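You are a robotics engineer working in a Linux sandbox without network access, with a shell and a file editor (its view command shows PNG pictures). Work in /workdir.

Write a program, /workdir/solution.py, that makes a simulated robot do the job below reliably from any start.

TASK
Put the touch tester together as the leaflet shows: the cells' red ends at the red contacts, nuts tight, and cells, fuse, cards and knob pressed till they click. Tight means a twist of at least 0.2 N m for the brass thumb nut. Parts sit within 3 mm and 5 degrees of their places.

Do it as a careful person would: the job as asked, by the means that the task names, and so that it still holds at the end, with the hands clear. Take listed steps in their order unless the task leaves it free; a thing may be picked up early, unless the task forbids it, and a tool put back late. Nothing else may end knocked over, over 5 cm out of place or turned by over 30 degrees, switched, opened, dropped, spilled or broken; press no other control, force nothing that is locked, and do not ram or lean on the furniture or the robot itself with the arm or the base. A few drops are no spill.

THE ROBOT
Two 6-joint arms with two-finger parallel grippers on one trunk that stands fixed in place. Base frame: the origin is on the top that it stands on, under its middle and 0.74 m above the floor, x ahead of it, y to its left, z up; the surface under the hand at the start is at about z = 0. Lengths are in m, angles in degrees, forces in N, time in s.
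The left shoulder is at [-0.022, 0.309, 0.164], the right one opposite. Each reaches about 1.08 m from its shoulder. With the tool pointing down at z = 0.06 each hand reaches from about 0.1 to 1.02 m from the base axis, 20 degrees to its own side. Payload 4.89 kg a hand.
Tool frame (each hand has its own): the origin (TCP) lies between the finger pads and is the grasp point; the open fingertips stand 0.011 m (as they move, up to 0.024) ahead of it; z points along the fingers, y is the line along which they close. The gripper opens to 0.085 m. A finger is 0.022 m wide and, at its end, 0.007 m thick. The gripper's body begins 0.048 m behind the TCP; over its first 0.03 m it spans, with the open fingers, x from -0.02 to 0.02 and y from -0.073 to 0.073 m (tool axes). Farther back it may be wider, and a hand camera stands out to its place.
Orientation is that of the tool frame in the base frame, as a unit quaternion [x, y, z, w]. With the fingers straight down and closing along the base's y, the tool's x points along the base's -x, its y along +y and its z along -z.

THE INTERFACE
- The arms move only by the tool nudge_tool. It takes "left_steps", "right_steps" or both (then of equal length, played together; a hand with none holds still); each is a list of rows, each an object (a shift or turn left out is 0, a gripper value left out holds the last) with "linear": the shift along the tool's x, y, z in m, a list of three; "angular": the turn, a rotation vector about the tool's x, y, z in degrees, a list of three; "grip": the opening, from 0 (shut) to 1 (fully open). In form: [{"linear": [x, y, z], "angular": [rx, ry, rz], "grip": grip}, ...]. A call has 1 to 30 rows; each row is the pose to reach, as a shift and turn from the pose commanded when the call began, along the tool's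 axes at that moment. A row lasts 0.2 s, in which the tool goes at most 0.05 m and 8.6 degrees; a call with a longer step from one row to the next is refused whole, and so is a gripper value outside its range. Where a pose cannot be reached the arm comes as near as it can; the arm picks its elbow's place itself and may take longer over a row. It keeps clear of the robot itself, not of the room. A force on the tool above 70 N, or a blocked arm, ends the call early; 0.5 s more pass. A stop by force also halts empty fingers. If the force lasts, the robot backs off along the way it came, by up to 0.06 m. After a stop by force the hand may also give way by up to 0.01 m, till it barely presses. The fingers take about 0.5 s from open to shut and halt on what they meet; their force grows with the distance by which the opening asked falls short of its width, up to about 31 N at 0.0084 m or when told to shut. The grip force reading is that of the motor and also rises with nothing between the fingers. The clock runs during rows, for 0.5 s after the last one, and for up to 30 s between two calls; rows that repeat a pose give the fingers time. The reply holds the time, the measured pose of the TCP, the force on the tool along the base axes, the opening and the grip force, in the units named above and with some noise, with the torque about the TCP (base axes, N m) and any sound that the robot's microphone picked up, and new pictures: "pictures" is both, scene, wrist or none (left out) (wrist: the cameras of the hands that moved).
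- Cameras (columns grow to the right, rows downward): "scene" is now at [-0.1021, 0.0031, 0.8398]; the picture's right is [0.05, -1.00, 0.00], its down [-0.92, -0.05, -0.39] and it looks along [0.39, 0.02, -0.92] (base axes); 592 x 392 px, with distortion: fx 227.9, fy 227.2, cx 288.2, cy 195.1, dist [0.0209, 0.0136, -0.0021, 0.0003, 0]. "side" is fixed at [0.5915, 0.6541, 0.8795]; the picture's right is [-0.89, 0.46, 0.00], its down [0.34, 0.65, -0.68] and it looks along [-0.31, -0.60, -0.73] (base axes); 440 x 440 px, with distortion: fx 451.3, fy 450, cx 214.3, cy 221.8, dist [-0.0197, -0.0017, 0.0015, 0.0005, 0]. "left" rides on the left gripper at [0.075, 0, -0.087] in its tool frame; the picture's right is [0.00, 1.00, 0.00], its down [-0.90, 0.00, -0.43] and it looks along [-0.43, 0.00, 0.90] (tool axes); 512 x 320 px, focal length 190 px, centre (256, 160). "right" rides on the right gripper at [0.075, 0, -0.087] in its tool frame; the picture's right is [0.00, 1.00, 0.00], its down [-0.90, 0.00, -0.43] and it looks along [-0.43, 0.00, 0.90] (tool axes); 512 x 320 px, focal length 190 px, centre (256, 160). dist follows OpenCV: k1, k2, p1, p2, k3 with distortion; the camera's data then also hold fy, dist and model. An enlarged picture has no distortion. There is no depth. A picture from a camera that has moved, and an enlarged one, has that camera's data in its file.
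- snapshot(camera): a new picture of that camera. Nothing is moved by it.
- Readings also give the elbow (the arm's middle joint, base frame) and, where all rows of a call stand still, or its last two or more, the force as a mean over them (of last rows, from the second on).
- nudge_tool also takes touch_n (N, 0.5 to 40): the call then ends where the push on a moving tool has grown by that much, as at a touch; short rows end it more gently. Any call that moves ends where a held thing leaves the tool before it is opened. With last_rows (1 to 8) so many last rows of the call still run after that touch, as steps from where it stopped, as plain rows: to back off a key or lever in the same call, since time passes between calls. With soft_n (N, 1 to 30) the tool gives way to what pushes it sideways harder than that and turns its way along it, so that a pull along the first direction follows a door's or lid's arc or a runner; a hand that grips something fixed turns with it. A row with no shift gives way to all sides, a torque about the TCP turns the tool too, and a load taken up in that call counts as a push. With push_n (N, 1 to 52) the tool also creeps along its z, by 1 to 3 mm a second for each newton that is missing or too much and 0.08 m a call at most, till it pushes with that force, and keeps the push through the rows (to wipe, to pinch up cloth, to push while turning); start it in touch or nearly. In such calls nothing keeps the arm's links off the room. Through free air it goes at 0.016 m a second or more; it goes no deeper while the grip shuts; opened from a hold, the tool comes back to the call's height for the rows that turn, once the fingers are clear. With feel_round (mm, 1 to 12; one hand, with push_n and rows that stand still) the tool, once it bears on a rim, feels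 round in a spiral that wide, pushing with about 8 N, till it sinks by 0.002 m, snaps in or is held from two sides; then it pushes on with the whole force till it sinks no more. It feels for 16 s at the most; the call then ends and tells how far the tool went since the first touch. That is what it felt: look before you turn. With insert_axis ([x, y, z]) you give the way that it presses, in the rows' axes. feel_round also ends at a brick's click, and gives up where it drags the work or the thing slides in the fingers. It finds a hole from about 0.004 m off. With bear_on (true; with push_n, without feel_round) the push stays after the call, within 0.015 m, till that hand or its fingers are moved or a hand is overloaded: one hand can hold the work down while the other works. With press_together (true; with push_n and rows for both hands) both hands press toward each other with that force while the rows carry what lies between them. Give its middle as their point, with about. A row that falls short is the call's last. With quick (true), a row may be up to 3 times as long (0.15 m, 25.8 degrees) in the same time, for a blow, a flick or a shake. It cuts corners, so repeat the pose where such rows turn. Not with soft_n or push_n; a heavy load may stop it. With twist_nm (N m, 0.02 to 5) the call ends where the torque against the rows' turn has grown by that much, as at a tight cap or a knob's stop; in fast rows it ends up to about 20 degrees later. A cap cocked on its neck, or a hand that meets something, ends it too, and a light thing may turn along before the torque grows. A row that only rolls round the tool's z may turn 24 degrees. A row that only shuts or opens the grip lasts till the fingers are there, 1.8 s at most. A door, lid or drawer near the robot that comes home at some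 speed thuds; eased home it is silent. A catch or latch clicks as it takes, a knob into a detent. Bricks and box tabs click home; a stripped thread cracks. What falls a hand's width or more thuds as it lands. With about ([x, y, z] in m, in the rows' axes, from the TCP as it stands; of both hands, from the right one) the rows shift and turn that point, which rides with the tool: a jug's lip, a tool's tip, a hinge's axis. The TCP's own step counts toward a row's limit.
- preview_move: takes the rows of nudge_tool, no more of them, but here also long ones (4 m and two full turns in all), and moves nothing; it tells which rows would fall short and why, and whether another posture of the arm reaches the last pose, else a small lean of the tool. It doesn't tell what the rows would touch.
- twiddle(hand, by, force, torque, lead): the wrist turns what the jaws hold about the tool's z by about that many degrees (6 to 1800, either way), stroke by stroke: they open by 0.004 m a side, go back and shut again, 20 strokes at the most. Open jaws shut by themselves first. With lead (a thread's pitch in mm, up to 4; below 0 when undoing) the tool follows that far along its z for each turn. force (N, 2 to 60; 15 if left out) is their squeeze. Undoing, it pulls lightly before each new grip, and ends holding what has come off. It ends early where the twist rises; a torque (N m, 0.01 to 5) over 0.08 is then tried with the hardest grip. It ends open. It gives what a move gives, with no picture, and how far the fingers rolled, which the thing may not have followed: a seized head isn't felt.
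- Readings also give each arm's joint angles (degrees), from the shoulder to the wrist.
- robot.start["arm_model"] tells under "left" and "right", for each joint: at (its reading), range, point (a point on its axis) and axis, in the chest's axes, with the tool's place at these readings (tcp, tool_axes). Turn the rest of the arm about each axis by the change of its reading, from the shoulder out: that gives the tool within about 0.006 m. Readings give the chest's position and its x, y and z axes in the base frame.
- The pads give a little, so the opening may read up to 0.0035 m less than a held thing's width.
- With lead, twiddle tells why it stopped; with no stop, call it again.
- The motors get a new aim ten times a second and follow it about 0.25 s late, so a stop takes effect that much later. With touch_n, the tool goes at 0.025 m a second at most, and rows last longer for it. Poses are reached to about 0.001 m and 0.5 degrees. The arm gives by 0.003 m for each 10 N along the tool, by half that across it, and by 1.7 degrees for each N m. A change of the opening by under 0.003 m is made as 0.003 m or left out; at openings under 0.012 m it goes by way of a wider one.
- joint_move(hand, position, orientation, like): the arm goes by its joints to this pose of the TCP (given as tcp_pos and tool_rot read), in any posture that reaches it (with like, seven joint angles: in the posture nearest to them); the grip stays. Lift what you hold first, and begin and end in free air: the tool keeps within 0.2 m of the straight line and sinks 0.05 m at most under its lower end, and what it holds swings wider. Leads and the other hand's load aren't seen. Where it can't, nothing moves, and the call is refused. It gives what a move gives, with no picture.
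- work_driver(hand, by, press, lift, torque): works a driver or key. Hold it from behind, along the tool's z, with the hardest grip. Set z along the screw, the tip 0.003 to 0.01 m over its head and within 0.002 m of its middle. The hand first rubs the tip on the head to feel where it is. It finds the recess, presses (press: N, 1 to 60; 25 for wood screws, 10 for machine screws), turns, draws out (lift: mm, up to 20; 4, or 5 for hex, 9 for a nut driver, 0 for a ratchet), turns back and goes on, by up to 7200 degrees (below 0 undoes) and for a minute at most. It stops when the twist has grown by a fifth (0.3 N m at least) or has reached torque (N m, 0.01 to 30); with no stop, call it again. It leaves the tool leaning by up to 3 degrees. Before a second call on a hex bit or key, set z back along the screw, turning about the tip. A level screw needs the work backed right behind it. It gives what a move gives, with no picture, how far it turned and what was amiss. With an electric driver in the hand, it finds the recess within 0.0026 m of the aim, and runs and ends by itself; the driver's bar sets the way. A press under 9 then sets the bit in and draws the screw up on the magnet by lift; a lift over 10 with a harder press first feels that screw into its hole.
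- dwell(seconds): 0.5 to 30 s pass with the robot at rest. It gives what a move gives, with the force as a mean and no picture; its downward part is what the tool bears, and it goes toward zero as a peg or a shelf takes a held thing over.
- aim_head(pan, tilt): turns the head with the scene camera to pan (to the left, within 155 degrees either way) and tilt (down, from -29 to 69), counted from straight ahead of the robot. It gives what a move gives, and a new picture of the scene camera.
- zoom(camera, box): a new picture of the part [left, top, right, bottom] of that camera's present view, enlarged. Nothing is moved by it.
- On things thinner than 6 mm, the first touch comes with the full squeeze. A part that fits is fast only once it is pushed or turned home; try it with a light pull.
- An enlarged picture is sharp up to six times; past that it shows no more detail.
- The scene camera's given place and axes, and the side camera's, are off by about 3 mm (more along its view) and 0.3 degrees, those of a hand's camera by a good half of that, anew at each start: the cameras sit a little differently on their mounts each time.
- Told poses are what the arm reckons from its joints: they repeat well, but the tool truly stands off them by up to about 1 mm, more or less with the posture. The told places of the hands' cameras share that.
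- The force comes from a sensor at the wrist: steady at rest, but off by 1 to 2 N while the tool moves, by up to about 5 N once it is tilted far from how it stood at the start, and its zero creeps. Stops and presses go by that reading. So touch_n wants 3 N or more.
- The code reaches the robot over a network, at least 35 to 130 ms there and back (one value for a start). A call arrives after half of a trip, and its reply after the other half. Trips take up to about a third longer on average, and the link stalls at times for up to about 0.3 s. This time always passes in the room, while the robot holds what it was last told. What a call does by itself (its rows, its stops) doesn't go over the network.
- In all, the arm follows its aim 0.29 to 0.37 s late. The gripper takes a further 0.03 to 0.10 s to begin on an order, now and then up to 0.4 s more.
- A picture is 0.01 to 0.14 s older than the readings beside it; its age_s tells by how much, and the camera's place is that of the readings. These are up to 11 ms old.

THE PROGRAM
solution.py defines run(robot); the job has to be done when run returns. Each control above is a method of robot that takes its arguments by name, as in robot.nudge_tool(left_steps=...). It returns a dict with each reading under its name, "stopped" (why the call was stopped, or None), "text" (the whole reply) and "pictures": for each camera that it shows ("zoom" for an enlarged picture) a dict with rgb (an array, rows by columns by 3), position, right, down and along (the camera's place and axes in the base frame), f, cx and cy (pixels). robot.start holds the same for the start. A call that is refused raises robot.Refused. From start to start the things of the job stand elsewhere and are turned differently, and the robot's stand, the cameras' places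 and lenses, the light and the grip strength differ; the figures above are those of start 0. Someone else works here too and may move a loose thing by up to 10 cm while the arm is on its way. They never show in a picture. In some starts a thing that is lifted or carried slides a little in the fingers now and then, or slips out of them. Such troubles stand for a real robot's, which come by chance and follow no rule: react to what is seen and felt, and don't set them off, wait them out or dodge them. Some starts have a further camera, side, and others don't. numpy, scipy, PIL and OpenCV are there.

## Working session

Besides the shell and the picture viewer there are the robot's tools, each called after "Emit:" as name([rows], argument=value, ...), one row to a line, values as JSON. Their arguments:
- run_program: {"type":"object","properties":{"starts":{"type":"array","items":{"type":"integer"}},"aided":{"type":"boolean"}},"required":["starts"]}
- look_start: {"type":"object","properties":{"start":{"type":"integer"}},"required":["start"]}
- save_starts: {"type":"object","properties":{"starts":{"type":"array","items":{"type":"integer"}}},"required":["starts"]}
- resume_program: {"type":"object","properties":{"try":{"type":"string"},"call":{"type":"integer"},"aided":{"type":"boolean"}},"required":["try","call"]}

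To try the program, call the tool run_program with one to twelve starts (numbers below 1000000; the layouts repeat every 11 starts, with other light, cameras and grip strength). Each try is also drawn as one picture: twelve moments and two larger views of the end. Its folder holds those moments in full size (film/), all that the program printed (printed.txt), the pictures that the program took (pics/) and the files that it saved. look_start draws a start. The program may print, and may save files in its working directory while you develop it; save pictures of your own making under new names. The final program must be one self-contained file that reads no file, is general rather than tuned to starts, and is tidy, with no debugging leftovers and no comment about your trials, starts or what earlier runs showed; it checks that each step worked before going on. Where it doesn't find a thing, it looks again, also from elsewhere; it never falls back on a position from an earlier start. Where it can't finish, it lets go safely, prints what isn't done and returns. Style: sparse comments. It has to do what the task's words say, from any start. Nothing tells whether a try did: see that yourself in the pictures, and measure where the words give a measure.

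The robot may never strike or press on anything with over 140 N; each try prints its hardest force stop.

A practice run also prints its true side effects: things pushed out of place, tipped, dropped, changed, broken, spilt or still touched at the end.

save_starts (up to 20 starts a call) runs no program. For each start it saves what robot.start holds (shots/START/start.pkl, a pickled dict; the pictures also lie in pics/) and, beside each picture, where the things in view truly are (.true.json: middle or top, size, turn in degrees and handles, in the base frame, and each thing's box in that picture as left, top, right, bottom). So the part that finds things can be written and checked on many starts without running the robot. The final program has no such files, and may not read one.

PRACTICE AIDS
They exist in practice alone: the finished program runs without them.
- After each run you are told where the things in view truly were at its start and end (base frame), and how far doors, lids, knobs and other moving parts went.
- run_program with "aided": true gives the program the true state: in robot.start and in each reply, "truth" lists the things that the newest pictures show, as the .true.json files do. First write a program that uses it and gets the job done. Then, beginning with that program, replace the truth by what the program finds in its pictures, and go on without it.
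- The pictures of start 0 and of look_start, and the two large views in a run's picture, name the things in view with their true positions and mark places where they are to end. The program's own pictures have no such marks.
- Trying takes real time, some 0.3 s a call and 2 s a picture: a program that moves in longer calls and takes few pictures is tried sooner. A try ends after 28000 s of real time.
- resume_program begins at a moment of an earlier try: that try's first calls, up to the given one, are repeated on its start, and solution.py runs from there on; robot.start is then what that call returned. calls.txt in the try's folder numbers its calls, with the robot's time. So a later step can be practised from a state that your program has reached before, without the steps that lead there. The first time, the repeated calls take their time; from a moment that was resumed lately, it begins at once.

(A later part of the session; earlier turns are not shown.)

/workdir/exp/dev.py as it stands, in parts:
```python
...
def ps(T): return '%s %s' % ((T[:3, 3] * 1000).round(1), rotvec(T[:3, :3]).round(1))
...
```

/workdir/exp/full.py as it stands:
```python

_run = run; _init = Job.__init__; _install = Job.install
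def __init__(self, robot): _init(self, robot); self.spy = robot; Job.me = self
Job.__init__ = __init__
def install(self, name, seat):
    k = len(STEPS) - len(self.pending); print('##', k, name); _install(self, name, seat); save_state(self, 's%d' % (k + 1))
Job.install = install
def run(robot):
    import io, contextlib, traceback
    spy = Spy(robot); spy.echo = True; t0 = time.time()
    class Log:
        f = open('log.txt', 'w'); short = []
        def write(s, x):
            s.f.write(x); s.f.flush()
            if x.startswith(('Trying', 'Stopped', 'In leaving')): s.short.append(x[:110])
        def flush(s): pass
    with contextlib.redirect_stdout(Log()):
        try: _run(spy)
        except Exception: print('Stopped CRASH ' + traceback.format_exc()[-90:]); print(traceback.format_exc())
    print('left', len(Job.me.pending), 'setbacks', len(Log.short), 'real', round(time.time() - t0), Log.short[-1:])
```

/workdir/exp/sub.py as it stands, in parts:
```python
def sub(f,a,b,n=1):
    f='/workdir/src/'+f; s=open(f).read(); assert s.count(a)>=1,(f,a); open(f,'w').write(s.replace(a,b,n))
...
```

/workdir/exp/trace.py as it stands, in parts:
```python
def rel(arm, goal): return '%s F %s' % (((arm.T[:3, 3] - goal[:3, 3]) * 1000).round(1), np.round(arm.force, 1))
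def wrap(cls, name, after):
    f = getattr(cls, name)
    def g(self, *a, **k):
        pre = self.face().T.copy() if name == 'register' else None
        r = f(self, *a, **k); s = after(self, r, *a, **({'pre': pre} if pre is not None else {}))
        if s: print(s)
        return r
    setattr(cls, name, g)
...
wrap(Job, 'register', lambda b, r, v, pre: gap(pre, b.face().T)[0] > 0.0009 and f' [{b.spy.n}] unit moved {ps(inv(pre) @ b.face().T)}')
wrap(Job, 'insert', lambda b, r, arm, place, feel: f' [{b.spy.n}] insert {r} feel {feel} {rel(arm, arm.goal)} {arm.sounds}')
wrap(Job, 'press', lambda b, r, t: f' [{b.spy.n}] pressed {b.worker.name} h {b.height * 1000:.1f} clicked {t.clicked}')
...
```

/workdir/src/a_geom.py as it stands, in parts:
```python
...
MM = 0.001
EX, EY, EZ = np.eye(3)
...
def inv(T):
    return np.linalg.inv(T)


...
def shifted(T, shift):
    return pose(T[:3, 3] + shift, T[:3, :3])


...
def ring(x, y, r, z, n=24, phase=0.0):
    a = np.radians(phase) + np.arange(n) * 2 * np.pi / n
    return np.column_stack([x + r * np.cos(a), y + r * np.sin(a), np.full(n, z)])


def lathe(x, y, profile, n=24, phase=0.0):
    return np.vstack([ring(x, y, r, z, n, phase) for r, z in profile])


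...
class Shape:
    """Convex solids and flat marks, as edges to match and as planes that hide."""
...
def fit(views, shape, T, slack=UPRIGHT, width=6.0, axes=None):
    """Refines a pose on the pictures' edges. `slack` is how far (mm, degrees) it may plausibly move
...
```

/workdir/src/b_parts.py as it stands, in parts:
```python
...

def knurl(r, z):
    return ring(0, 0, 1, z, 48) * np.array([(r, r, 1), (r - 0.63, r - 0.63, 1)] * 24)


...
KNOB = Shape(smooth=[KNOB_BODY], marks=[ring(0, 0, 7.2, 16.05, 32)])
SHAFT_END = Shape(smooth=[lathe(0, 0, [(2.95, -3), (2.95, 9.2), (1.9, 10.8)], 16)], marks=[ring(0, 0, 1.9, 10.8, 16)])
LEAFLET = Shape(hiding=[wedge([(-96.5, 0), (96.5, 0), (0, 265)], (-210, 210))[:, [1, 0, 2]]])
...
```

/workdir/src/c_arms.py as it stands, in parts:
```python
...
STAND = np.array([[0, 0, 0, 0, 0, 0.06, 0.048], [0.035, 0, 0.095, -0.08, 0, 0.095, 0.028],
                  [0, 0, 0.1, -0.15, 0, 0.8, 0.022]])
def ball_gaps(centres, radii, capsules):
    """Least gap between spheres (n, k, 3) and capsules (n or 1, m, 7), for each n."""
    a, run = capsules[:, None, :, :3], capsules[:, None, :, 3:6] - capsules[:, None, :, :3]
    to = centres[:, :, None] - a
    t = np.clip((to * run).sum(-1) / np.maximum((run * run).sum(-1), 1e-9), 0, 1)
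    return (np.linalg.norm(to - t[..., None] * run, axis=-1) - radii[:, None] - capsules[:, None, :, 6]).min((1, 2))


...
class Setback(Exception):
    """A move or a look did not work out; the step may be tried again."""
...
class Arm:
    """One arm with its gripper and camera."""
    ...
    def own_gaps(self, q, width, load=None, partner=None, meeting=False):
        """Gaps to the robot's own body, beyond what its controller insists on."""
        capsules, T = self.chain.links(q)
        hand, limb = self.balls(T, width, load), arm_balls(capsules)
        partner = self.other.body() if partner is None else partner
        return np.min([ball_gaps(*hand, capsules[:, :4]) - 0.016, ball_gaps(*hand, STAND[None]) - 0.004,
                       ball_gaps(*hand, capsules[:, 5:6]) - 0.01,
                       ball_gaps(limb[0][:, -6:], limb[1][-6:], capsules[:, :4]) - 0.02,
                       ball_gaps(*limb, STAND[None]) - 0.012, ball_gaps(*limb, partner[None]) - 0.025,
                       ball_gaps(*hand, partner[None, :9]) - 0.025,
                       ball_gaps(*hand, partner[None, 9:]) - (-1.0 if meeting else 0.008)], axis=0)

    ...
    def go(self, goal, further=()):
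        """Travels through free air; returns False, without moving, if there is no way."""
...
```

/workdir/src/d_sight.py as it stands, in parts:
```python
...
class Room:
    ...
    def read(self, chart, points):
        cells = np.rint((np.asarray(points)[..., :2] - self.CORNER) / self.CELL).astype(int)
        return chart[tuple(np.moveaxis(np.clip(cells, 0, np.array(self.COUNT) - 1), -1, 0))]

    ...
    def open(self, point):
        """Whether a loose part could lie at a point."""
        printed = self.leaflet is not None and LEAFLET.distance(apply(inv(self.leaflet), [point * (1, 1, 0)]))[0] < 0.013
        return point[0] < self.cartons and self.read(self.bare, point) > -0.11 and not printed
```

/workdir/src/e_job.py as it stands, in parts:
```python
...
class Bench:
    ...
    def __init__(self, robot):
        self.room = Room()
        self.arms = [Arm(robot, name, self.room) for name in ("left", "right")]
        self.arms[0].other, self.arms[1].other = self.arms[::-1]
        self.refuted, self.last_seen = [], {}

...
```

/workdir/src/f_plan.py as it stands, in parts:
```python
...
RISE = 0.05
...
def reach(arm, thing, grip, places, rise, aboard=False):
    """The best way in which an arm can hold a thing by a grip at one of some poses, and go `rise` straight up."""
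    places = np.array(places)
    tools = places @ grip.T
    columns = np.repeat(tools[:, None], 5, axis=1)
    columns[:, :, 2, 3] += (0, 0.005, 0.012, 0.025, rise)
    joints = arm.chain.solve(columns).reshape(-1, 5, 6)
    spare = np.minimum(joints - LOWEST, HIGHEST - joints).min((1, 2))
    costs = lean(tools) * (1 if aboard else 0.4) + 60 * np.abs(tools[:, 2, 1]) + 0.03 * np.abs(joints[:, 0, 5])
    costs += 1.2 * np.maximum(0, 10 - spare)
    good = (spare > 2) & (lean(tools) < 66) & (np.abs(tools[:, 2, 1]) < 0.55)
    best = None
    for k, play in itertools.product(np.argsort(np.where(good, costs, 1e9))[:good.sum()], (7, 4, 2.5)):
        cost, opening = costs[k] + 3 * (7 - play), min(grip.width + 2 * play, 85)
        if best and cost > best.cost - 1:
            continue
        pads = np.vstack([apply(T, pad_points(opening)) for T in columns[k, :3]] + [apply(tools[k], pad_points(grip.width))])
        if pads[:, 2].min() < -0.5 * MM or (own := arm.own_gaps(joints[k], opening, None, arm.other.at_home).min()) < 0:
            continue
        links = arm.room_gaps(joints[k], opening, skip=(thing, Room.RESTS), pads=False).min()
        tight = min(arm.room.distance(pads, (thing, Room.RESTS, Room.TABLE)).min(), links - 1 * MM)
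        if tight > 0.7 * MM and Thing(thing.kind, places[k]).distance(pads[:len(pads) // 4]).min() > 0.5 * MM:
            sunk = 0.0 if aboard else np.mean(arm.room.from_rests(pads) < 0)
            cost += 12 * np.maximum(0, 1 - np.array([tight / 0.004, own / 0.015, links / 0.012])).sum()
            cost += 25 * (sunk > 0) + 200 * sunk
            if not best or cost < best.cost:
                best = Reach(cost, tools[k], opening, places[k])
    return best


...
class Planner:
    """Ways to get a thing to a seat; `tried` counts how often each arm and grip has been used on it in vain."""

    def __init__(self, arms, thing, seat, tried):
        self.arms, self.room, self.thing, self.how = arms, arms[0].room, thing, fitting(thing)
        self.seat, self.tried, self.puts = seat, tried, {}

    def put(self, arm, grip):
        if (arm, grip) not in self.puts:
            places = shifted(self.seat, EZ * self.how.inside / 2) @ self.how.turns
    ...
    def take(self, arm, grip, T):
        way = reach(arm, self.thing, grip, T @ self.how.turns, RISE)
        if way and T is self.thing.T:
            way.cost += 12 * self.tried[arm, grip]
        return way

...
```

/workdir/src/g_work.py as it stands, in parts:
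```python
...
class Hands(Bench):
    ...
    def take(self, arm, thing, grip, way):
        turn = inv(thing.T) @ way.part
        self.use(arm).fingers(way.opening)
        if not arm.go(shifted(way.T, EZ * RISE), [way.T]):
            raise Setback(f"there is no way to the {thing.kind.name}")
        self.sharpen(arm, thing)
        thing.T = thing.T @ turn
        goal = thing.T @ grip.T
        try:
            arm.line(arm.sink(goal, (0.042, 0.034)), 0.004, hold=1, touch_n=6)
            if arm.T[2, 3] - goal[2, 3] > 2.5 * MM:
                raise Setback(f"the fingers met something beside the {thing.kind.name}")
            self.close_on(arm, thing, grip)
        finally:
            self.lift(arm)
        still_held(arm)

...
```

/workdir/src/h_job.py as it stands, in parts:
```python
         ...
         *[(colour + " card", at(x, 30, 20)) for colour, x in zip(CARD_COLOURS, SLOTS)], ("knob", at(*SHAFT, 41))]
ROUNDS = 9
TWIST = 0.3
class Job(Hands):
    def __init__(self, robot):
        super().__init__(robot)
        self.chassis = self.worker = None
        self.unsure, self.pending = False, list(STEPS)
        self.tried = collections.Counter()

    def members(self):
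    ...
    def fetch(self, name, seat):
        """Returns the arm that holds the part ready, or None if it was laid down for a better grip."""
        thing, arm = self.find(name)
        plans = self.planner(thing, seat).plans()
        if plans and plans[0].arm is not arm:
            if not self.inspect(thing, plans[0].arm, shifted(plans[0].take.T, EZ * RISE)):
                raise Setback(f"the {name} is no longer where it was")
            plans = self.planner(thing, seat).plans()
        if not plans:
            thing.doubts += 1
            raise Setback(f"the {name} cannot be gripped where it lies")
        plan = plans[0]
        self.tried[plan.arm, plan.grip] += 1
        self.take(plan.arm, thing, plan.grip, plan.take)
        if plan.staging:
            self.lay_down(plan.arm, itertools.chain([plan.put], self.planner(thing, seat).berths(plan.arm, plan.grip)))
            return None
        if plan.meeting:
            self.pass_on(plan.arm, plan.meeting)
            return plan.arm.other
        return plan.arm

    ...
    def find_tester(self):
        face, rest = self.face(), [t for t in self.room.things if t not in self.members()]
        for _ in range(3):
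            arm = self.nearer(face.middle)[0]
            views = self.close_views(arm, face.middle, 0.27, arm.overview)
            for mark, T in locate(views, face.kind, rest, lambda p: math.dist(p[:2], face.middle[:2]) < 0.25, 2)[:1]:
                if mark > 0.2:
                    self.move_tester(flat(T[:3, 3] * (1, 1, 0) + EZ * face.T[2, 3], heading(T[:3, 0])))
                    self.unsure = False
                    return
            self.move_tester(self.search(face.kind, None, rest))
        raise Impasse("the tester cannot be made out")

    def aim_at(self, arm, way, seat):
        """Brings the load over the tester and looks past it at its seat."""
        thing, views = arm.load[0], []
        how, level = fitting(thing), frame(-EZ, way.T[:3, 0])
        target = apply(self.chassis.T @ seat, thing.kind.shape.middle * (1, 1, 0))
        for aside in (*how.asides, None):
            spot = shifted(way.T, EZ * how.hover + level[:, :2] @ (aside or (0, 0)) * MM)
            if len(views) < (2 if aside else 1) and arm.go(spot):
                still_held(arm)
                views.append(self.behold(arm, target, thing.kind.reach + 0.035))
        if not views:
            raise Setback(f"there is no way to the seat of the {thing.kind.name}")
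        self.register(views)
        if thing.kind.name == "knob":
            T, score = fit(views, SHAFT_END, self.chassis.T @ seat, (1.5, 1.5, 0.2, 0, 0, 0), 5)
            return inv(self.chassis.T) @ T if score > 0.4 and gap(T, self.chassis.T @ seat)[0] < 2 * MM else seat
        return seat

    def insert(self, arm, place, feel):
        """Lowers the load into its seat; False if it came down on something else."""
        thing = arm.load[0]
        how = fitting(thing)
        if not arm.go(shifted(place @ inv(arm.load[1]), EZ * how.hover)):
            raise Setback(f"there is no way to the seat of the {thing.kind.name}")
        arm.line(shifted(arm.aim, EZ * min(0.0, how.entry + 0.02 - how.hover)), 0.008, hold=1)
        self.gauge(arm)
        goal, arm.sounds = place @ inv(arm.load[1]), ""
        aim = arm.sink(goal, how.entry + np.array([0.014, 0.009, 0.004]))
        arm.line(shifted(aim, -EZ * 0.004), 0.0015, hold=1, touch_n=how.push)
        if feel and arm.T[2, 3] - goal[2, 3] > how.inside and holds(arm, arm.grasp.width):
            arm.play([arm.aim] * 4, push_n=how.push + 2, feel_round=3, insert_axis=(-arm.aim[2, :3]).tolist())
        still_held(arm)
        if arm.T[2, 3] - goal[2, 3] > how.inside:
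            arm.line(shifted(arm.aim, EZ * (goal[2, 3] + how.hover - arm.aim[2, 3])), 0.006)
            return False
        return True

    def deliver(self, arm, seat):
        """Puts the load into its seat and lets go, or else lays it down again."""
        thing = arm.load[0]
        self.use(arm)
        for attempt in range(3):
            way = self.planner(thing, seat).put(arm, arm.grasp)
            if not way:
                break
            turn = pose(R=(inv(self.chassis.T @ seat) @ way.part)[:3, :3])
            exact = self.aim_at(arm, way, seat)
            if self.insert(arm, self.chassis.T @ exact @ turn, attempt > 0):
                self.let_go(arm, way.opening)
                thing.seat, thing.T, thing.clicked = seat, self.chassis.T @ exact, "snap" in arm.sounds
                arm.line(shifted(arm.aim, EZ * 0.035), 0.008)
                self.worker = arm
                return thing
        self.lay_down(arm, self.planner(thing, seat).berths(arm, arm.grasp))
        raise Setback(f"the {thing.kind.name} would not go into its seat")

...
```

View /workdir/v/m.png

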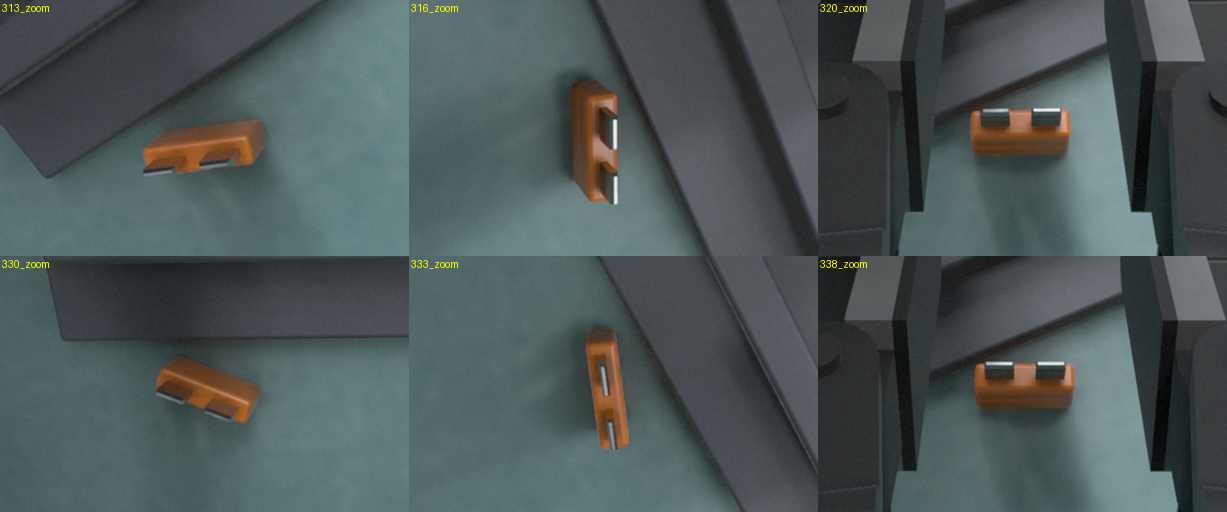

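```bash
cd /workdir && awk '/## 11 knob/,0' runs/028_start2/log.txt | cut -c1-200 | tail -22; awk '/## 5 nut/,/## 7/' runs/028_start3/log.txt | cut -c1-220
```

```text
## 11 knob
 [628] inspect knob left True [198.7 441.    0. ] [-0.  -0.  -0.2] err [-0.3 -0.   0. ]
 [636] inspect knob right True [198. 440.   0.] [ 0.   0.  -0.6] err [-1. -1.  0.]
Trying again: there is no way to the knob.
 [648] inspect knob left True [198.7 441.2   0. ] [-0.  -0.  -0.4] err [-0.3  0.2  0. ]
 [654] inspect knob right True [198.  440.3   0. ] [ 0.   0.  -0.1] err [-1.  -0.7  0. ]
Trying again: there is no way to the knob.
 [666] inspect knob left True [198.9 441.1   0. ] [ 0.  -0.  -0.9] err [-0.1  0.1  0. ]
 [672] inspect knob right True [198.1 440.4   0. ] [ 0.   0.  -0.2] err [-0.9 -0.6  0. ]
Trying again: there is no way to the knob.
 [685] inspect knob left True [198.7 441.1   0. ] [-0.  -0.  -0.9] err [-0.3  0.1  0. ]
 [691] inspect knob right True [198.2 440.    0. ] [ 0.   0.  -0.5] err [-0.8 -1.   0. ]
Trying again: there is no way to the knob.
 [703] inspect knob left True [198.6 440.9   0. ] [-0.  -0.  -0.9] err [-0.4 -0.1  0. ]
 [712] took left w21.7/21.6 lean 30 c23
 [715] unit moved [ 0.  -1.6 -0.3] [-0.   0.   0.1]
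 [720] gauge 0.76 slide [-0.6  0.   0.6] [0.  0.4 0. ] err [-0.3  0.  -0.8]
 [724] insert True feel False [ 0.6 -0.6 -0.1] F [ 2.6  1.  11.7] 
  [734] nudge_tool | heard: snap
 [737] pressed left h -0.5 clicked True
== s12 737
## 5 nut
 [364] inspect nut left True [220.  448.9   0. ] [ 0.   0.  -7.1] err [ 0.  -0.1  0. ]
 [370] inspect nut right True [219.9 448.5   0. ] [ 0.  -0.  -7.1] err [-0.1 -0.5  0. ]
Trying again: there is no way to the nut.
 [382] inspect nut left True [220.1 448.9   0. ] [ 0.   0.  -7.3] err [ 0.1 -0.1  0. ]
 [387] inspect nut right True [220.  448.5   0. ] [ 0.  -0.  -7.1] err [-0.  -0.5  0. ]
Trying again: there is no way to the nut.
 [400] inspect nut left True [220. 449.   0.] [ 0.   0.  -7.2] err [ 0. -0.  0.]
 [406] inspect nut right True [219.6 448.6   0. ] [ 0.  -0.  -7.2] err [-0.4 -0.4  0. ]
 [416] took right w25.4/25.5 lean 20 c11
 [419] unit moved [-1.1  0.2  0.3] [0.  0.1 0.1]
 [423] gauge 0.63 slide [ 1.8  0.  -1.6] [ 0.1  1.  -1.2] err [0.1 0.  1. ]
 [427] insert True feel False [-0.  -0.1  6.6] F [ 1.4 -0.3  0.1] 
 [433] observe [-0.3  0.1  6.6] [ 0.2 -1.2 -0. ]
  [437] twiddle | fingers rolled: 900.0 / strokes: 6
 [440] observe [-0.2  0.1  4.2] [ 0.2 -1.3  1. ]
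  [444] twiddle | fingers rolled: 900.0 / strokes: 6
 [447] observe [-0.3 -0.   1.7] [ 0.  -1.3  1.4]
  [451] twiddle | fingers rolled: 344.0 / strokes: 4 / stopped: the twist at the wrist rose to the torque asked for
 [454] observe [-0.3 -0.   0.6] [-0.  -1.3 -3.3]
  [458] twiddle | fingers rolled: 0.0 / strokes: 2 / stopped: the twist at the wrist rose to the torque asked for
 [461] observe [-0.3  0.   0.7] [ 0.1 -1.3 -3.5]
== s6 461
## 6 nut
 [470] inspect nut left True [ 62.8 189.1   0. ] [ 0.  -0.  -0.2] err [ 0.8 -0.9  0. ]
 [479] took left w25.4/25.5 lean 10 c12
 [486] gauge 0.74 slide [ 1.1 -0.   1.2] [ 0.1  1.4 -0.2] err [-0.3  0.3 -0.6]
 [491] insert False feel False [-0.   0.4 30.2] F [-1.3  0.  -0.6] 
 [498] gauge 0.76 slide [ 1.3 -0.   0.9] [ 0.1  4.4 -0.1] err [ 0.3 -0.2 -0.7]
 [502] insert True feel True [-0.6  1.3  6.1] F [-0.6 -0.4  0.9] 
 [509] observe [-1.  -0.6  5.9] [-0.6  0.   0.6]
  [513] twiddle | fingers rolled: 900.0 / strokes: 6
 [516] observe [-1.  -0.4  3.2] [-0.4  0.  -0.1]
  [520] twiddle | fingers rolled: 900.0 / strokes: 6
 [523] observe [-0.8 -0.5  0.9] [-0.2 -0.7 -1.6]
  [527] twiddle | fingers rolled: 344.0 / strokes: 4 / stopped: the twist at the wrist rose to the torque asked for
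 [530] observe [-1.  -0.6 -0.1] [-0.6 -0.1 -3. ]
  [534] twiddle | fingers rolled: 0.0 / strokes: 2 / stopped: the twist at the wrist rose to the torque asked for
 [537] observe [-0.9 -0.6  0.1] [-0.6 -0.3 -4. ]
== s7 537
## 7 red card
```

```bash
cd /workdir && cat > /tmp/p.py <<'E'
exec(open('/workdir/exp/sub.py').read())
sub('c_arms.py','''ball_gaps(*limb, STAND[None]) - 0.012, ball_gaps(*limb, partner[None]) - 0.025,
                       ball_gaps(*hand, partner[None, :9]) - 0.025,''','''ball_gaps(*limb, STAND[None]) - 0.012, ball_gaps(*limb, partner[None]) - 0.025,
                       ball_gaps(*limb, partner[None, 2:4]) - 0.034, ball_gaps(*hand, partner[None, 2:4]) - 0.038,
                       ball_gaps(*hand, partner[None, :9]) - 0.025,''')
sub('f_plan.py','''    costs += 1.2 * np.maximum(0, 10 - spare)
''','''    costs += 1.2 * np.maximum(0, 10 - spare) + 80 * max(0.0, math.dist(tools[0, :2, 3], arm.chain.base[:2]) - 0.62)
''')
sub('f_plan.py','cost += 25 * (sunk > 0) + 200 * sunk','cost += (25 * (sunk > 0) + 200 * sunk) * (1 + 2 * thing.doubts)')
sub('f_plan.py','way.cost += 12 * self.tried[arm, grip]','way.cost += 12 * self.tried[arm, grip] + 20 * self.tried[arm]')
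sub('f_plan.py','`tried` counts how often each arm and grip has been used on it in vain','`tried` counts the vain tries by arm and by arm and grip')
sub('g_work.py','''        if not arm.go(shifted(way.T, EZ * RISE), [way.T]):
            raise''','''        self.tried[arm, grip] += 1
        if not arm.go(shifted(way.T, EZ * RISE), [way.T]):
            self.tried[arm] += 1
            raise''')
sub('g_work.py','''2.5 * MM:
                raise Setback(f"the fingers met''','''2.5 * MM:
                thing.doubts += 1
                raise Setback(f"the fingers met''')
sub('h_job.py','''        self.tried[plan.arm, plan.grip] += 1
''','')
sub('h_job.py','''        self.tried = collections.Counter()
''','')
sub('e_job.py','self.refuted, self.last_seen = [], {}','self.refuted, self.last_seen, self.tried = [], {}, collections.Counter()')
sub('b_parts.py','SHAFT_END = Shape(smooth=[lathe(0, 0, [(2.95, -3), (2.95, 9.2), (1.9, 10.8)], 16)], marks=[ring(0, 0, 1.9, 10.8, 16)])',
 'PIN_ENDS = {"knob": pin_end(2.95, -3, 9.2, 10.8), "nut": pin_end(3.05, 0, 10.3, 12.3)}')
sub('b_parts.py','def knurl(','''def pin_end(r, foot, shoulder, top):
    return Shape(smooth=[lathe(0, 0, [(r, foot), (r, shoulder), (1.88, top)], 16)], marks=[ring(0, 0, 1.88, top, 16)])


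def knurl(''')
sub('h_job.py','''        if thing.kind.name == "knob":
            T, score = fit(views, SHAFT_END,''','''        if thing.kind.name in PIN_ENDS:
            T, score = fit(views, PIN_ENDS[thing.kind.name],''')
sub('h_job.py','def insert(self, arm, place, feel):','def insert(self, arm, place):')
sub('h_job.py','if feel and arm.T[2, 3] - goal[2, 3] > how.inside and holds','if how.inside < arm.T[2, 3] - goal[2, 3] < how.entry + 0.004 and holds')
sub('h_job.py','for attempt in range(3):','for _ in range(3):')
sub('h_job.py','exact @ turn, attempt > 0)','exact @ turn)')
sub('h_job.py','ROUNDS = 9','ROUNDS = 12')
E
python /tmp/p.py
python - <<'E'
s=open('/workdir/exp/trace.py').read()
s=s.replace("lambda b, r, arm, place, feel: f' [{b.spy.n}] insert {r} feel {feel} {rel(arm, arm.goal)} {arm.sounds}'","lambda b, r, arm, place: f' [{b.spy.n}] insert {r} touch {arm.touch} end {rel(arm, arm.goal)} {arm.sounds}'")
s+='''
_line = Arm.line
def line(self, goal, *a, **k):
    r = _line(self, goal, *a, **k)
    if k.get('touch_n') and hasattr(self, 'goal'): self.touch = rel(self, self.goal)
    return r
Arm.line = line
wrap(Job, 'aim_at', lambda b, r, arm, way, seat: r is not seat and f' [{b.spy.n}] pin at {ps(inv(seat) @ r)}')
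_rec = Job.recover
def recover(b):
    _rec(b); print('   (touch', [getattr(a, 'touch', '') for a in b.arms], 'w', [round(a.width, 1) for a in b.arms], ')')
Job.recover = recover
'''
open('/workdir/exp/trace.py','w').write(s)
E
./build.sh exp/dev.py exp/trace.py exp/full.py
```

```text
2215 solution.py
```

Emit:
run_program(starts=[0,1,4,5,6,7,8,9,10], aided=true)

```text
start 0: the program ran to its end; ended at 587 s after 403 calls; force stops 0; side effects: none; picture: runs/030_start0/film.png
truly, at the start (base frame, m): touch tester chassis middle [0.29, -0.072, 0.026], turned 2.0 degrees; main board middle [0.388, -0.285, 0.018], turned 83.0 degrees; tester cover middle [0.19, 0.16, 0.014], turned -80.0 degrees; cell middle [0.349, -0.478, 0.009], turned 29.0 degrees; cell middle [0.434, -0.414, 0.009], turned 166.0 degrees; brass thumb nut middle [0.171, 0.34, 0.007], turned 112.0 degrees; brass thumb nut middle [0.262, 0.338, 0.007], turned 140.0 degrees; round knob middle [0.218, 0.45, 0.008], turned -176.0 degrees; red model card middle [0.308, -0.242, 0.026], turned -90.0 degrees; blue model card middle [0.308, -0.338, 0.026], turned -90.0 degrees; yellow model card middle [0.308, -0.306, 0.026], turned -90.0 degrees; white model card middle [0.308, -0.211, 0.026], turned -90.0 degrees; tester leaflet middle [0.583, -0.031, 0.133], turned -81.0 degrees; sealed cragfil carton middle [0.623, -0.61, 0.052], turned -88.0 degrees; sealed cragfil carton middle [0.617, -0.485, 0.052], turned -92.0 degrees; sealed cragfil carton middle [0.621, -0.355, 0.052], turned -89.0 degrees
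truly, at the end (base frame, m): touch tester chassis middle [0.29, -0.072, 0.026], turned 2.0 degrees; main board middle [0.289, -0.041, 0.034], turned 2.0 degrees; tester cover middle [0.19, 0.16, 0.014], turned -80.0 degrees; cell middle [0.345, -0.122, 0.021], turned 2.0 degrees; cell middle [0.241, -0.126, 0.021], turned 3.0 degrees; fuse middle [0.158, -0.266, 0.01], turned -22.0 degrees; brass thumb nut middle [0.171, 0.34, 0.007], turned 112.0 degrees; brass thumb nut middle [0.262, 0.338, 0.007], turned 140.0 degrees; round knob middle [0.218, 0.45, 0.008], turned -176.0 degrees; red model card middle [0.308, -0.242, 0.026], turned -90.0 degrees; blue model card middle [0.308, -0.338, 0.026], turned -90.0 degrees; yellow model card middle [0.309, -0.307, 0.026], turned -90.0 degrees; white model card middle [0.308, -0.211, 0.026], turned -90.0 degrees; sealed ampelvo carton middle [0.615, 0.515, 0.051], turned -90.0 degrees; sealed cragfil carton middle [0.617, -0.485, 0.052], turned -92.0 degrees; sealed cragfil carton middle [0.623, -0.61, 0.052], turned -88.0 degrees
left 9 setbacks 13 real 475 ['Stopped: the fuse could not be fitted. Not fitted: fuse, cover, nut, nut, red card, blue card, yellow card, wh']

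start 1: the program ran to its end; ended at 1448 s after 726 calls; force stops 0; side effects: none; picture: runs/030_start1/film.png
truly, at the start (base frame, m): touch tester chassis middle [0.218, 0.006, 0.026], turned -18.0 degrees; main board middle [0.04, -0.215, 0.028], turned -3.0 degrees; tester cover middle [0.218, 0.249, 0.014], turned -88.0 degrees; cell middle [0.288, -0.458, 0.009], turned -126.0 degrees; cell middle [0.345, -0.406, 0.009], turned 40.0 degrees; fuse middle [0.362, -0.248, 0.003], turned 127.0 degrees; brass thumb nut middle [0.288, 0.418, 0.007], turned -91.0 degrees; brass thumb nut middle [0.24, 0.515, 0.007], turned -4.0 degrees; round knob middle [0.349, 0.426, 0.008], turned -157.0 degrees; red model card middle [0.247, -0.183, 0.026], turned -87.0 degrees; blue model card middle [0.252, -0.278, 0.026], turned -87.0 degrees; yellow model card middle [0.25, -0.246, 0.026], turned -87.0 degrees; white model card middle [0.246, -0.151, 0.026], turned -87.0 degrees; tester leaflet middle [0.514, 0.012, 0.133], turned -104.0 degrees; sealed cragfil carton middle [0.567, -0.435, 0.052], turned -92.0 degrees; sealed cragfil carton middle [0.573, -0.56, 0.052], turned -88.0 degrees
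truly, at the end (base frame, m): touch tester chassis middle [0.217, 0.007, 0.026], turned -18.0 degrees; main board middle [0.227, 0.035, 0.034], turned -18.0 degrees; tester cover middle [0.217, 0.007, 0.05], turned -18.0 degrees; cell middle [0.25, -0.059, 0.021], turned -18.0 degrees; cell middle [0.152, -0.026, 0.021], turned -18.0 degrees; fuse middle [0.201, -0.042, 0.021], turned 162.0 degrees; brass thumb nut middle [0.128, 0.016, 0.046], turned -167.0 degrees; brass thumb nut middle [0.295, -0.04, 0.046], turned -114.0 degrees; round knob middle [0.284, 0.016, 0.049], turned 145.0 degrees; red model card middle [0.179, 0.051, 0.041], turned -19.0 degrees; blue model card middle [0.205, 0.042, 0.041], turned -19.0 degrees; yellow model card middle [0.232, 0.033, 0.041], turned -18.0 degrees; white model card middle [0.259, 0.024, 0.041], turned -18.0 degrees; sealed ampelvo carton middle [0.565, 0.565, 0.051], turned -90.0 degrees; sealed cragfil carton middle [0.573, -0.56, 0.052], turned -88.0 degrees; sealed ampelvo carton middle [0.569, 0.44, 0.051], turned -88.0 degrees
left 0 setbacks 4 real 1524 ['Trying again: the fuse would not go into its seat.']

start 4: the program ran to its end; ended at 1234 s after 704 calls; force stops 0; side effects: none; picture: runs/030_start4/film.png
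truly, at the start (base frame, m): touch tester chassis middle [0.306, -0.057, 0.026], turned 178.0 degrees; main board middle [0.068, -0.134, 0.028], turned -146.0 degrees; tester cover middle [0.198, 0.223, 0.014], turned -171.0 degrees; cell middle [0.303, -0.42, 0.013], turned -3.0 degrees; cell middle [0.402, -0.4, 0.009], turned 12.0 degrees; fuse middle [0.358, -0.265, 0.003], turned -152.0 degrees; brass thumb nut middle [0.194, 0.394, 0.007], turned -33.0 degrees; brass thumb nut middle [0.319, 0.423, 0.007], turned -95.0 degrees; round knob middle [0.403, 0.342, 0.008], turned 100.0 degrees; red model card middle [0.3, -0.245, 0.026], turned -94.0 degrees; blue model card middle [0.294, -0.34, 0.026], turned -94.0 degrees; yellow model card middle [0.296, -0.308, 0.026], turned -94.0 degrees; white model card middle [0.302, -0.214, 0.026], turned -94.0 degrees; sealed cragfil carton middle [0.617, -0.485, 0.052], turned -92.0 degrees; sealed cragfil carton middle [0.623, -0.61, 0.052], turned -88.0 degrees; sealed cragfil carton middle [0.621, -0.355, 0.052], turned -89.0 degrees
truly, at the end (base frame, m): touch tester chassis middle [0.304, -0.054, 0.026], turned 178.0 degrees; main board middle [0.302, -0.084, 0.034], turned 178.0 degrees; tester cover middle [0.303, -0.054, 0.05], turned 178.0 degrees; cell middle [0.358, -0.004, 0.021], turned 178.0 degrees; cell middle [0.254, 0.0, 0.021], turned 178.0 degrees; fuse middle [0.306, -0.002, 0.021], turned 178.0 degrees; brass thumb nut middle [0.393, -0.037, 0.046], turned 86.0 degrees; brass thumb nut middle [0.217, -0.031, 0.046], turned 175.0 degrees; round knob middle [0.242, -0.081, 0.049], turned 78.0 degrees; red model card middle [0.353, -0.086, 0.041], turned -2.0 degrees; blue model card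 middle [0.324, -0.085, 0.041], turned -3.0 degrees; yellow model card middle [0.297, -0.083, 0.041], turned -3.0 degrees; white model card middle [0.268, -0.082, 0.041], turned -2.0 degrees; sealed ampelvo carton middle [0.615, 0.515, 0.051], turned -90.0 degrees; sealed cragfil carton middle [0.617, -0.485, 0.052], turned -92.0 degrees; cell rest middle [0.287, -0.417, 0.007], turned -96.0 degrees
left 0 setbacks 2 real 1285 ['Trying again: the red card slipped out of the fingers.']

start 5: the program ran to its end; ended at 860 s after 500 calls; force stops 0; side effects: none; picture: runs/030_start5/film.png
truly, at the start (base frame, m): touch tester chassis middle [0.175, -0.152, 0.026], turned -168.0 degrees; main board middle [0.199, -0.512, 0.031], turned 4.0 degrees; tester cover middle [0.244, 0.132, 0.014], turned -102.0 degrees; cell middle [0.231, -0.612, 0.009], turned 132.0 degrees; cell middle [0.336, -0.578, 0.009], turned 18.0 degrees; fuse middle [0.347, -0.464, 0.003], turned -13.0 degrees; brass thumb nut middle [0.071, 0.237, 0.007], turned 60.0 degrees; brass thumb nut middle [0.32, 0.313, 0.007], turned 165.0 degrees; round knob middle [0.383, 0.223, 0.008], turned 109.0 degrees; red model card middle [0.362, -0.235, 0.026], turned -88.0 degrees; blue model card middle [0.365, -0.331, 0.026], turned -88.0 degrees; yellow model card middle [0.364, -0.299, 0.026], turned -88.0 degrees; white model card middle [0.36, -0.204, 0.026], turned -88.0 degrees; tester leaflet middle [0.531, -0.146, 0.133], turned -88.0 degrees; sealed cragfil carton middle [0.617, -0.585, 0.052], turned -92.0 degrees; sealed cragfil carton middle [0.623, -0.71, 0.052], turned -88.0 degrees
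truly, at the end (base frame, m): touch tester chassis middle [0.175, -0.152, 0.026], turned -167.0 degrees; main board middle [0.181, -0.181, 0.034], turned -167.0 degrees; tester cover middle [0.174, -0.151, 0.05], turned -167.0 degrees; cell middle [0.112, -0.112, 0.021], turned -167.0 degrees; cell middle [0.214, -0.089, 0.021], turned -167.0 degrees; fuse middle [0.163, -0.101, 0.021], turned 13.0 degrees; brass thumb nut middle [0.256, -0.113, 0.046], turned 53.0 degrees; brass thumb nut middle [0.32, 0.313, 0.007], turned 165.0 degrees; round knob middle [0.383, 0.223, 0.008], turned 109.0 degrees; red model card middle [0.362, -0.235, 0.026], turned -88.0 degrees; blue model card middle [0.365, -0.331, 0.026], turned -88.0 degrees; yellow model card middle [0.364, -0.299, 0.026], turned -88.0 degrees; white model card middle [0.36, -0.204, 0.026], turned -88.0 degrees; slotted card holder middle [0.363, -0.268, 0.009], turned -88.0 degrees; tester leaflet middle [0.531, -0.146, 0.133], turned -88.0 degrees; ribbed board rest middle [0.213, -0.375, 0.007], turned -90.0 degrees
left 6 setbacks 3 real 851 ['Stopped: the nut cannot be found. Not fitted: nut, red card, blue card, yellow card, white card, knob.']

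start 6: the program ran to its end; ended at 1278 s after 658 calls; force stops 0; side effects: none; picture: runs/030_start6/film.png
truly, at the start (base frame, m): touch tester chassis middle [0.296, -0.053, 0.026], turned -100.0 degrees; main board middle [0.087, -0.216, 0.031], turned -170.0 degrees; tester cover middle [0.329, 0.231, 0.014], turned 90.0 degrees; cell middle [0.355, -0.543, 0.009], turned -104.0 degrees; cell middle [0.428, -0.395, 0.009], turned 78.0 degrees; fuse middle [0.385, -0.245, 0.003], turned 77.0 degrees; brass thumb nut middle [0.096, 0.298, 0.007], turned 39.0 degrees; brass thumb nut middle [0.173, 0.187, 0.007], turned -100.0 degrees; round knob middle [0.192, 0.453, 0.008], turned 48.0 degrees; red model card middle [0.308, -0.242, 0.026], turned -90.0 degrees; blue model card middle [0.308, -0.338, 0.026], turned -90.0 degrees; yellow model card middle [0.308, -0.306, 0.026], turned -90.0 degrees; white model card middle [0.308, -0.211, 0.026], turned -90.0 degrees; tester leaflet middle [0.588, -0.051, 0.133], turned -87.0 degrees; sealed cragfil carton middle [0.617, -0.485, 0.052], turned -92.0 degrees; sealed cragfil carton middle [0.623, -0.61, 0.052], turned -88.0 degrees
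truly, at the end (base frame, m): touch tester chassis middle [0.295, -0.052, 0.026], turned -99.0 degrees; main board middle [0.325, -0.057, 0.034], turned -99.0 degrees; tester cover middle [0.296, -0.051, 0.05], turned -99.0 degrees; cell middle [0.235, -0.095, 0.021], turned -99.0 degrees; cell middle [0.252, 0.008, 0.021], turned -99.0 degrees; fuse middle [0.244, -0.044, 0.021], turned -99.0 degrees; brass thumb nut middle [0.261, -0.135, 0.046], turned 33.0 degrees; brass thumb nut middle [0.289, 0.038, 0.046], turned -116.0 degrees; round knob middle [0.315, -0.116, 0.049], turned 131.0 degrees; red model card middle [0.333, -0.007, 0.041], turned -99.0 degrees; blue model card middle [0.328, -0.035, 0.041], turned -99.0 degrees; yellow model card middle [0.324, -0.062, 0.041], turned -99.0 degrees; white model card middle [0.32, -0.089, 0.041], turned -99.0 degrees; sealed ampelvo carton middle [0.615, 0.515, 0.051], turned -90.0 degrees; sealed cragfil carton middle [0.617, -0.485, 0.052], turned -92.0 degrees; sealed cragfil carton middle [0.623, -0.61, 0.052], turned -88.0 degrees
left 0 setbacks 0 real 1336 []

start 7: the program ran to its end; ended at 1290 s after 666 calls; force stops 0; side effects: none; picture: runs/030_start7/film.png
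truly, at the start (base frame, m): touch tester chassis middle [0.22, 0.141, 0.026], turned -84.0 degrees; main board middle [0.124, -0.093, 0.025], turned -174.0 degrees; tester cover middle [0.297, 0.407, 0.014], turned 77.0 degrees; cell middle [0.11, -0.201, 0.009], turned 25.0 degrees; cell middle [0.249, -0.305, 0.009], turned -34.0 degrees; fuse middle [0.247, -0.076, 0.008], turned 0.0 degrees; brass thumb nut middle [0.257, 0.572, 0.007], turned 31.0 degrees; brass thumb nut middle [0.339, 0.57, 0.007], turned -79.0 degrees; round knob middle [0.382, 0.62, 0.008], turned 126.0 degrees; red model card middle [0.373, 0.02, 0.026], turned -90.0 degrees; blue model card middle [0.372, -0.076, 0.026], turned -90.0 degrees; yellow model card middle [0.372, -0.044, 0.026], turned -90.0 degrees; white model card middle [0.373, 0.051, 0.026], turned -90.0 degrees; sealed cragfil carton middle [0.621, -0.155, 0.052], turned -89.0 degrees; tester leaflet middle [0.531, 0.162, 0.133], turned -87.0 degrees; slotted card holder middle [0.372, -0.013, 0.009], turned -90.0 degrees
truly, at the end (base frame, m): touch tester chassis middle [0.218, 0.143, 0.026], turned -84.0 degrees; main board middle [0.248, 0.146, 0.034], turned -84.0 degrees; tester cover middle [0.218, 0.143, 0.05], turned -84.0 degrees; cell middle [0.161, 0.189, 0.021], turned -84.0 degrees; cell middle [0.172, 0.085, 0.021], turned -83.0 degrees; fuse middle [0.166, 0.137, 0.021], turned -84.0 degrees; brass thumb nut middle [0.208, 0.053, 0.046], turned -106.0 degrees; brass thumb nut middle [0.189, 0.228, 0.046], turned 166.0 degrees; round knob middle [0.254, 0.086, 0.049], turned 3.0 degrees; red model card middle [0.243, 0.196, 0.041], turned -84.0 degrees; blue model card middle [0.246, 0.168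, 0.041], turned -84.0 degrees; yellow model card middle [0.249, 0.14, 0.041], turned -84.0 degrees; white model card middle [0.252, 0.112, 0.041], turned -84.0 degrees; sealed ampelvo carton middle [0.611, 0.46, 0.051], turned -92.0 degrees; sealed ampelvo carton middle [0.619, 0.59, 0.051], turned -88.0 degrees; sealed cragfil carton middle [0.623, -0.41, 0.052], turned -88.0 degrees
left 0 setbacks 0 real 1332 []

start 8: the program ran to its end; ended at 695 s after 447 calls; force stops 0; side effects: none; picture: runs/030_start8/film.png
truly, at the start (base frame, m): touch tester chassis middle [0.229, 0.039, 0.026], turned -10.0 degrees; main board middle [0.096, -0.174, 0.02], turned 118.0 degrees; tester cover middle [0.234, 0.28, 0.014], turned -94.0 degrees; cell middle [0.401, -0.417, 0.009], turned -133.0 degrees; cell middle [0.416, -0.243, 0.009], turned 23.0 degrees; fuse middle [0.383, -0.155, 0.003], turned -159.0 degrees; brass thumb nut middle [0.01, 0.276, 0.007], turned 50.0 degrees; brass thumb nut middle [0.243, 0.55, 0.007], turned -168.0 degrees; round knob middle [0.161, 0.482, 0.008], turned 78.0 degrees; red model card middle [0.308, -0.142, 0.026], turned -90.0 degrees; blue model card middle [0.308, -0.238, 0.026], turned -90.0 degrees; yellow model card middle [0.308, -0.206, 0.026], turned -90.0 degrees; white model card middle [0.308, -0.111, 0.026], turned -90.0 degrees; tester leaflet middle [0.56, 0.04, 0.133], turned -78.0 degrees; sealed cragfil carton middle [0.617, -0.385, 0.052], turned -92.0 degrees; sealed cragfil carton middle [0.623, -0.51, 0.052], turned -88.0 degrees
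truly, at the end (base frame, m): touch tester chassis middle [0.229, 0.039, 0.026], turned -10.0 degrees; main board middle [0.235, 0.068, 0.034], turned -10.0 degrees; tester cover middle [0.228, 0.038, 0.05], turned -11.0 degrees; cell middle [0.169, -0.003, 0.021], turned -10.0 degrees; cell middle [0.271, -0.022, 0.021], turned -10.0 degrees; fuse middle [0.22, -0.012, 0.021], turned -10.0 degrees; brass thumb nut middle [0.01, 0.276, 0.007], turned 50.0 degrees; brass thumb nut middle [0.243, 0.55, 0.007], turned -168.0 degrees; round knob middle [0.161, 0.482, 0.008], turned 78.0 degrees; red model card middle [0.308, -0.142, 0.026], turned -90.0 degrees; blue model card middle [0.308, -0.238, 0.026], turned -90.0 degrees; yellow model card middle [0.308, -0.206, 0.026], turned -90.0 degrees; white model card middle [0.308, -0.111, 0.026], turned -90.0 degrees; sealed ampelvo carton middle [0.619, 0.49, 0.051], turned -88.0 degrees; sealed cragfil carton middle [0.623, -0.51, 0.052], turned -88.0 degrees; sealed ampelvo carton middle [0.615, 0.615, 0.051], turned -90.0 degrees
left 7 setbacks 13 real 625 ['Stopped: the nut could not be fitted. Not fitted: nut, nut, red card, blue card, yellow card, white card, knob']

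start 9: the program ran to its end; ended at 1493 s after 814 calls; force stops 0; side effects: none; picture: runs/030_start9/film.png
truly, at the start (base frame, m): touch tester chassis middle [0.257, 0.155, 0.026], turned 81.0 degrees; main board middle [0.142, -0.101, 0.026], turned -10.0 degrees; tester cover middle [0.247, 0.406, 0.014], turned -96.0 degrees; cell middle [0.126, -0.243, 0.013], turned -18.0 degrees; cell middle [0.47, -0.149, 0.009], turned 165.0 degrees; fuse middle [0.378, -0.039, 0.003], turned 79.0 degrees; brass thumb nut middle [0.217, 0.6, 0.007], turned -49.0 degrees; brass thumb nut middle [0.465, 0.462, 0.007], turned -16.0 degrees; round knob middle [0.323, 0.587, 0.008], turned -56.0 degrees; red model card middle [0.308, -0.038, 0.026], turned -84.0 degrees; blue model card middle [0.318, -0.134, 0.026], turned -84.0 degrees; yellow model card middle [0.315, -0.102, 0.026], turned -84.0 degrees; white model card middle [0.305, -0.007, 0.026], turned -84.0 degrees; sealed ampelvo carton middle [0.611, 0.46, 0.051], turned -92.0 degrees; sealed cragfil carton middle [0.621, -0.155, 0.052], turned -89.0 degrees; sealed ampelvo carton middle [0.619, 0.59, 0.051], turned -88.0 degrees
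truly, at the end (base frame, m): touch tester chassis middle [0.255, 0.156, 0.026], turned 81.0 degrees; main board middle [0.226, 0.161, 0.034], turned 81.0 degrees; tester cover middle [0.255, 0.157, 0.05], turned 81.0 degrees; cell middle [0.315, 0.199, 0.021], turned 81.0 degrees; cell middle [0.299, 0.096, 0.021], turned 81.0 degrees; fuse middle [0.307, 0.148, 0.021], turned 81.0 degrees; brass thumb nut middle [0.289, 0.24, 0.046], turned -151.0 degrees; brass thumb nut middle [0.261, 0.066, 0.046], turned -87.0 degrees; round knob middle [0.235, 0.22, 0.049], turned 153.0 degrees; red model card middle [0.218, 0.112, 0.041], turned -99.0 degrees; blue model card middle [0.222, 0.139, 0.041], turned -99.0 degrees; yellow model card middle [0.227, 0.167, 0.041], turned -99.0 degrees; white model card middle [0.231, 0.195, 0.041], turned -99.0 degrees; sealed ampelvo carton middle [0.611, 0.46, 0.051], turned -92.0 degrees; sealed ampelvo carton middle [0.619, 0.59, 0.051], turned -88.0 degrees; sealed cragfil carton middle [0.623, -0.41, 0.052], turned -88.0 degrees
left 0 setbacks 2 real 1475 ['Trying again: the cover is no longer where it was.']

start 10: the program ran to its end; ended at 1795 s after 1311 calls; force stops 0; side effects: none; picture: runs/030_start10/film.png
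truly, at the start (base frame, m): touch tester chassis middle [0.295, -0.161, 0.026], turned -94.0 degrees; main board middle [0.069, -0.584, 0.02], turned 84.0 degrees; tester cover middle [0.224, 0.131, 0.014], turned -110.0 degrees; cell middle [0.301, -0.588, 0.009], turned -41.0 degrees; cell middle [0.471, -0.497, 0.009], turned 83.0 degrees; fuse middle [0.386, -0.306, 0.003], turned -26.0 degrees; brass thumb nut middle [0.209, 0.341, 0.007], turned -160.0 degrees; brass thumb nut middle [0.46, 0.211, 0.007], turned -62.0 degrees; round knob middle [0.168, 0.292, 0.008], turned 54.0 degrees; red model card middle [0.304, -0.35, 0.026], turned -91.0 degrees; blue model card middle [0.303, -0.446, 0.026], turned -91.0 degrees; yellow model card middle [0.304, -0.414, 0.026], turned -91.0 degrees; white model card middle [0.304, -0.319, 0.026], turned -91.0 degrees; tester leaflet middle [0.553, -0.156, 0.133], turned -79.0 degrees; sealed cragfil carton middle [0.621, -0.455, 0.052], turned -89.0 degrees; slotted card holder middle [0.304, -0.382, 0.009], turned -91.0 degrees
truly, at the end (base frame, m): touch tester chassis middle [0.294, -0.161, 0.026], turned -93.0 degrees; main board middle [0.324, -0.163, 0.034], turned -93.0 degrees; tester cover middle [0.293, -0.162, 0.05], turned -93.0 degrees; cell middle [0.245, -0.106, 0.021], turned -94.0 degrees; cell middle [0.239, -0.21, 0.021], turned -93.0 degrees; fuse middle [0.242, -0.158, 0.021], turned -93.0 degrees; brass thumb nut middle [0.279, -0.072, 0.046], turned 146.0 degrees; brass thumb nut middle [0.269, -0.248, 0.047], turned -180.0 degrees; round knob middle [0.168, 0.292, 0.008], turned 54.0 degrees; red model card middle [0.304, -0.35, 0.026], turned -91.0 degrees; blue model card middle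 [0.303, -0.446, 0.026], turned -91.0 degrees; yellow model card middle [0.304, -0.414, 0.026], turned -91.0 degrees; white model card middle [0.304, -0.319, 0.026], turned -91.0 degrees; sealed cragfil carton middle [0.617, -0.585, 0.052], turned -93.0 degrees; sealed cragfil carton middle [0.621, -0.455, 0.052], turned -89.0 degrees; slotted card holder middle [0.304, -0.382, 0.009], turned -91.0 degrees
left 6 setbacks 5 real 1546 ['Stopped: the nut cannot be found. Not fitted: nut, red card, blue card, yellow card, white card, knob.']
```

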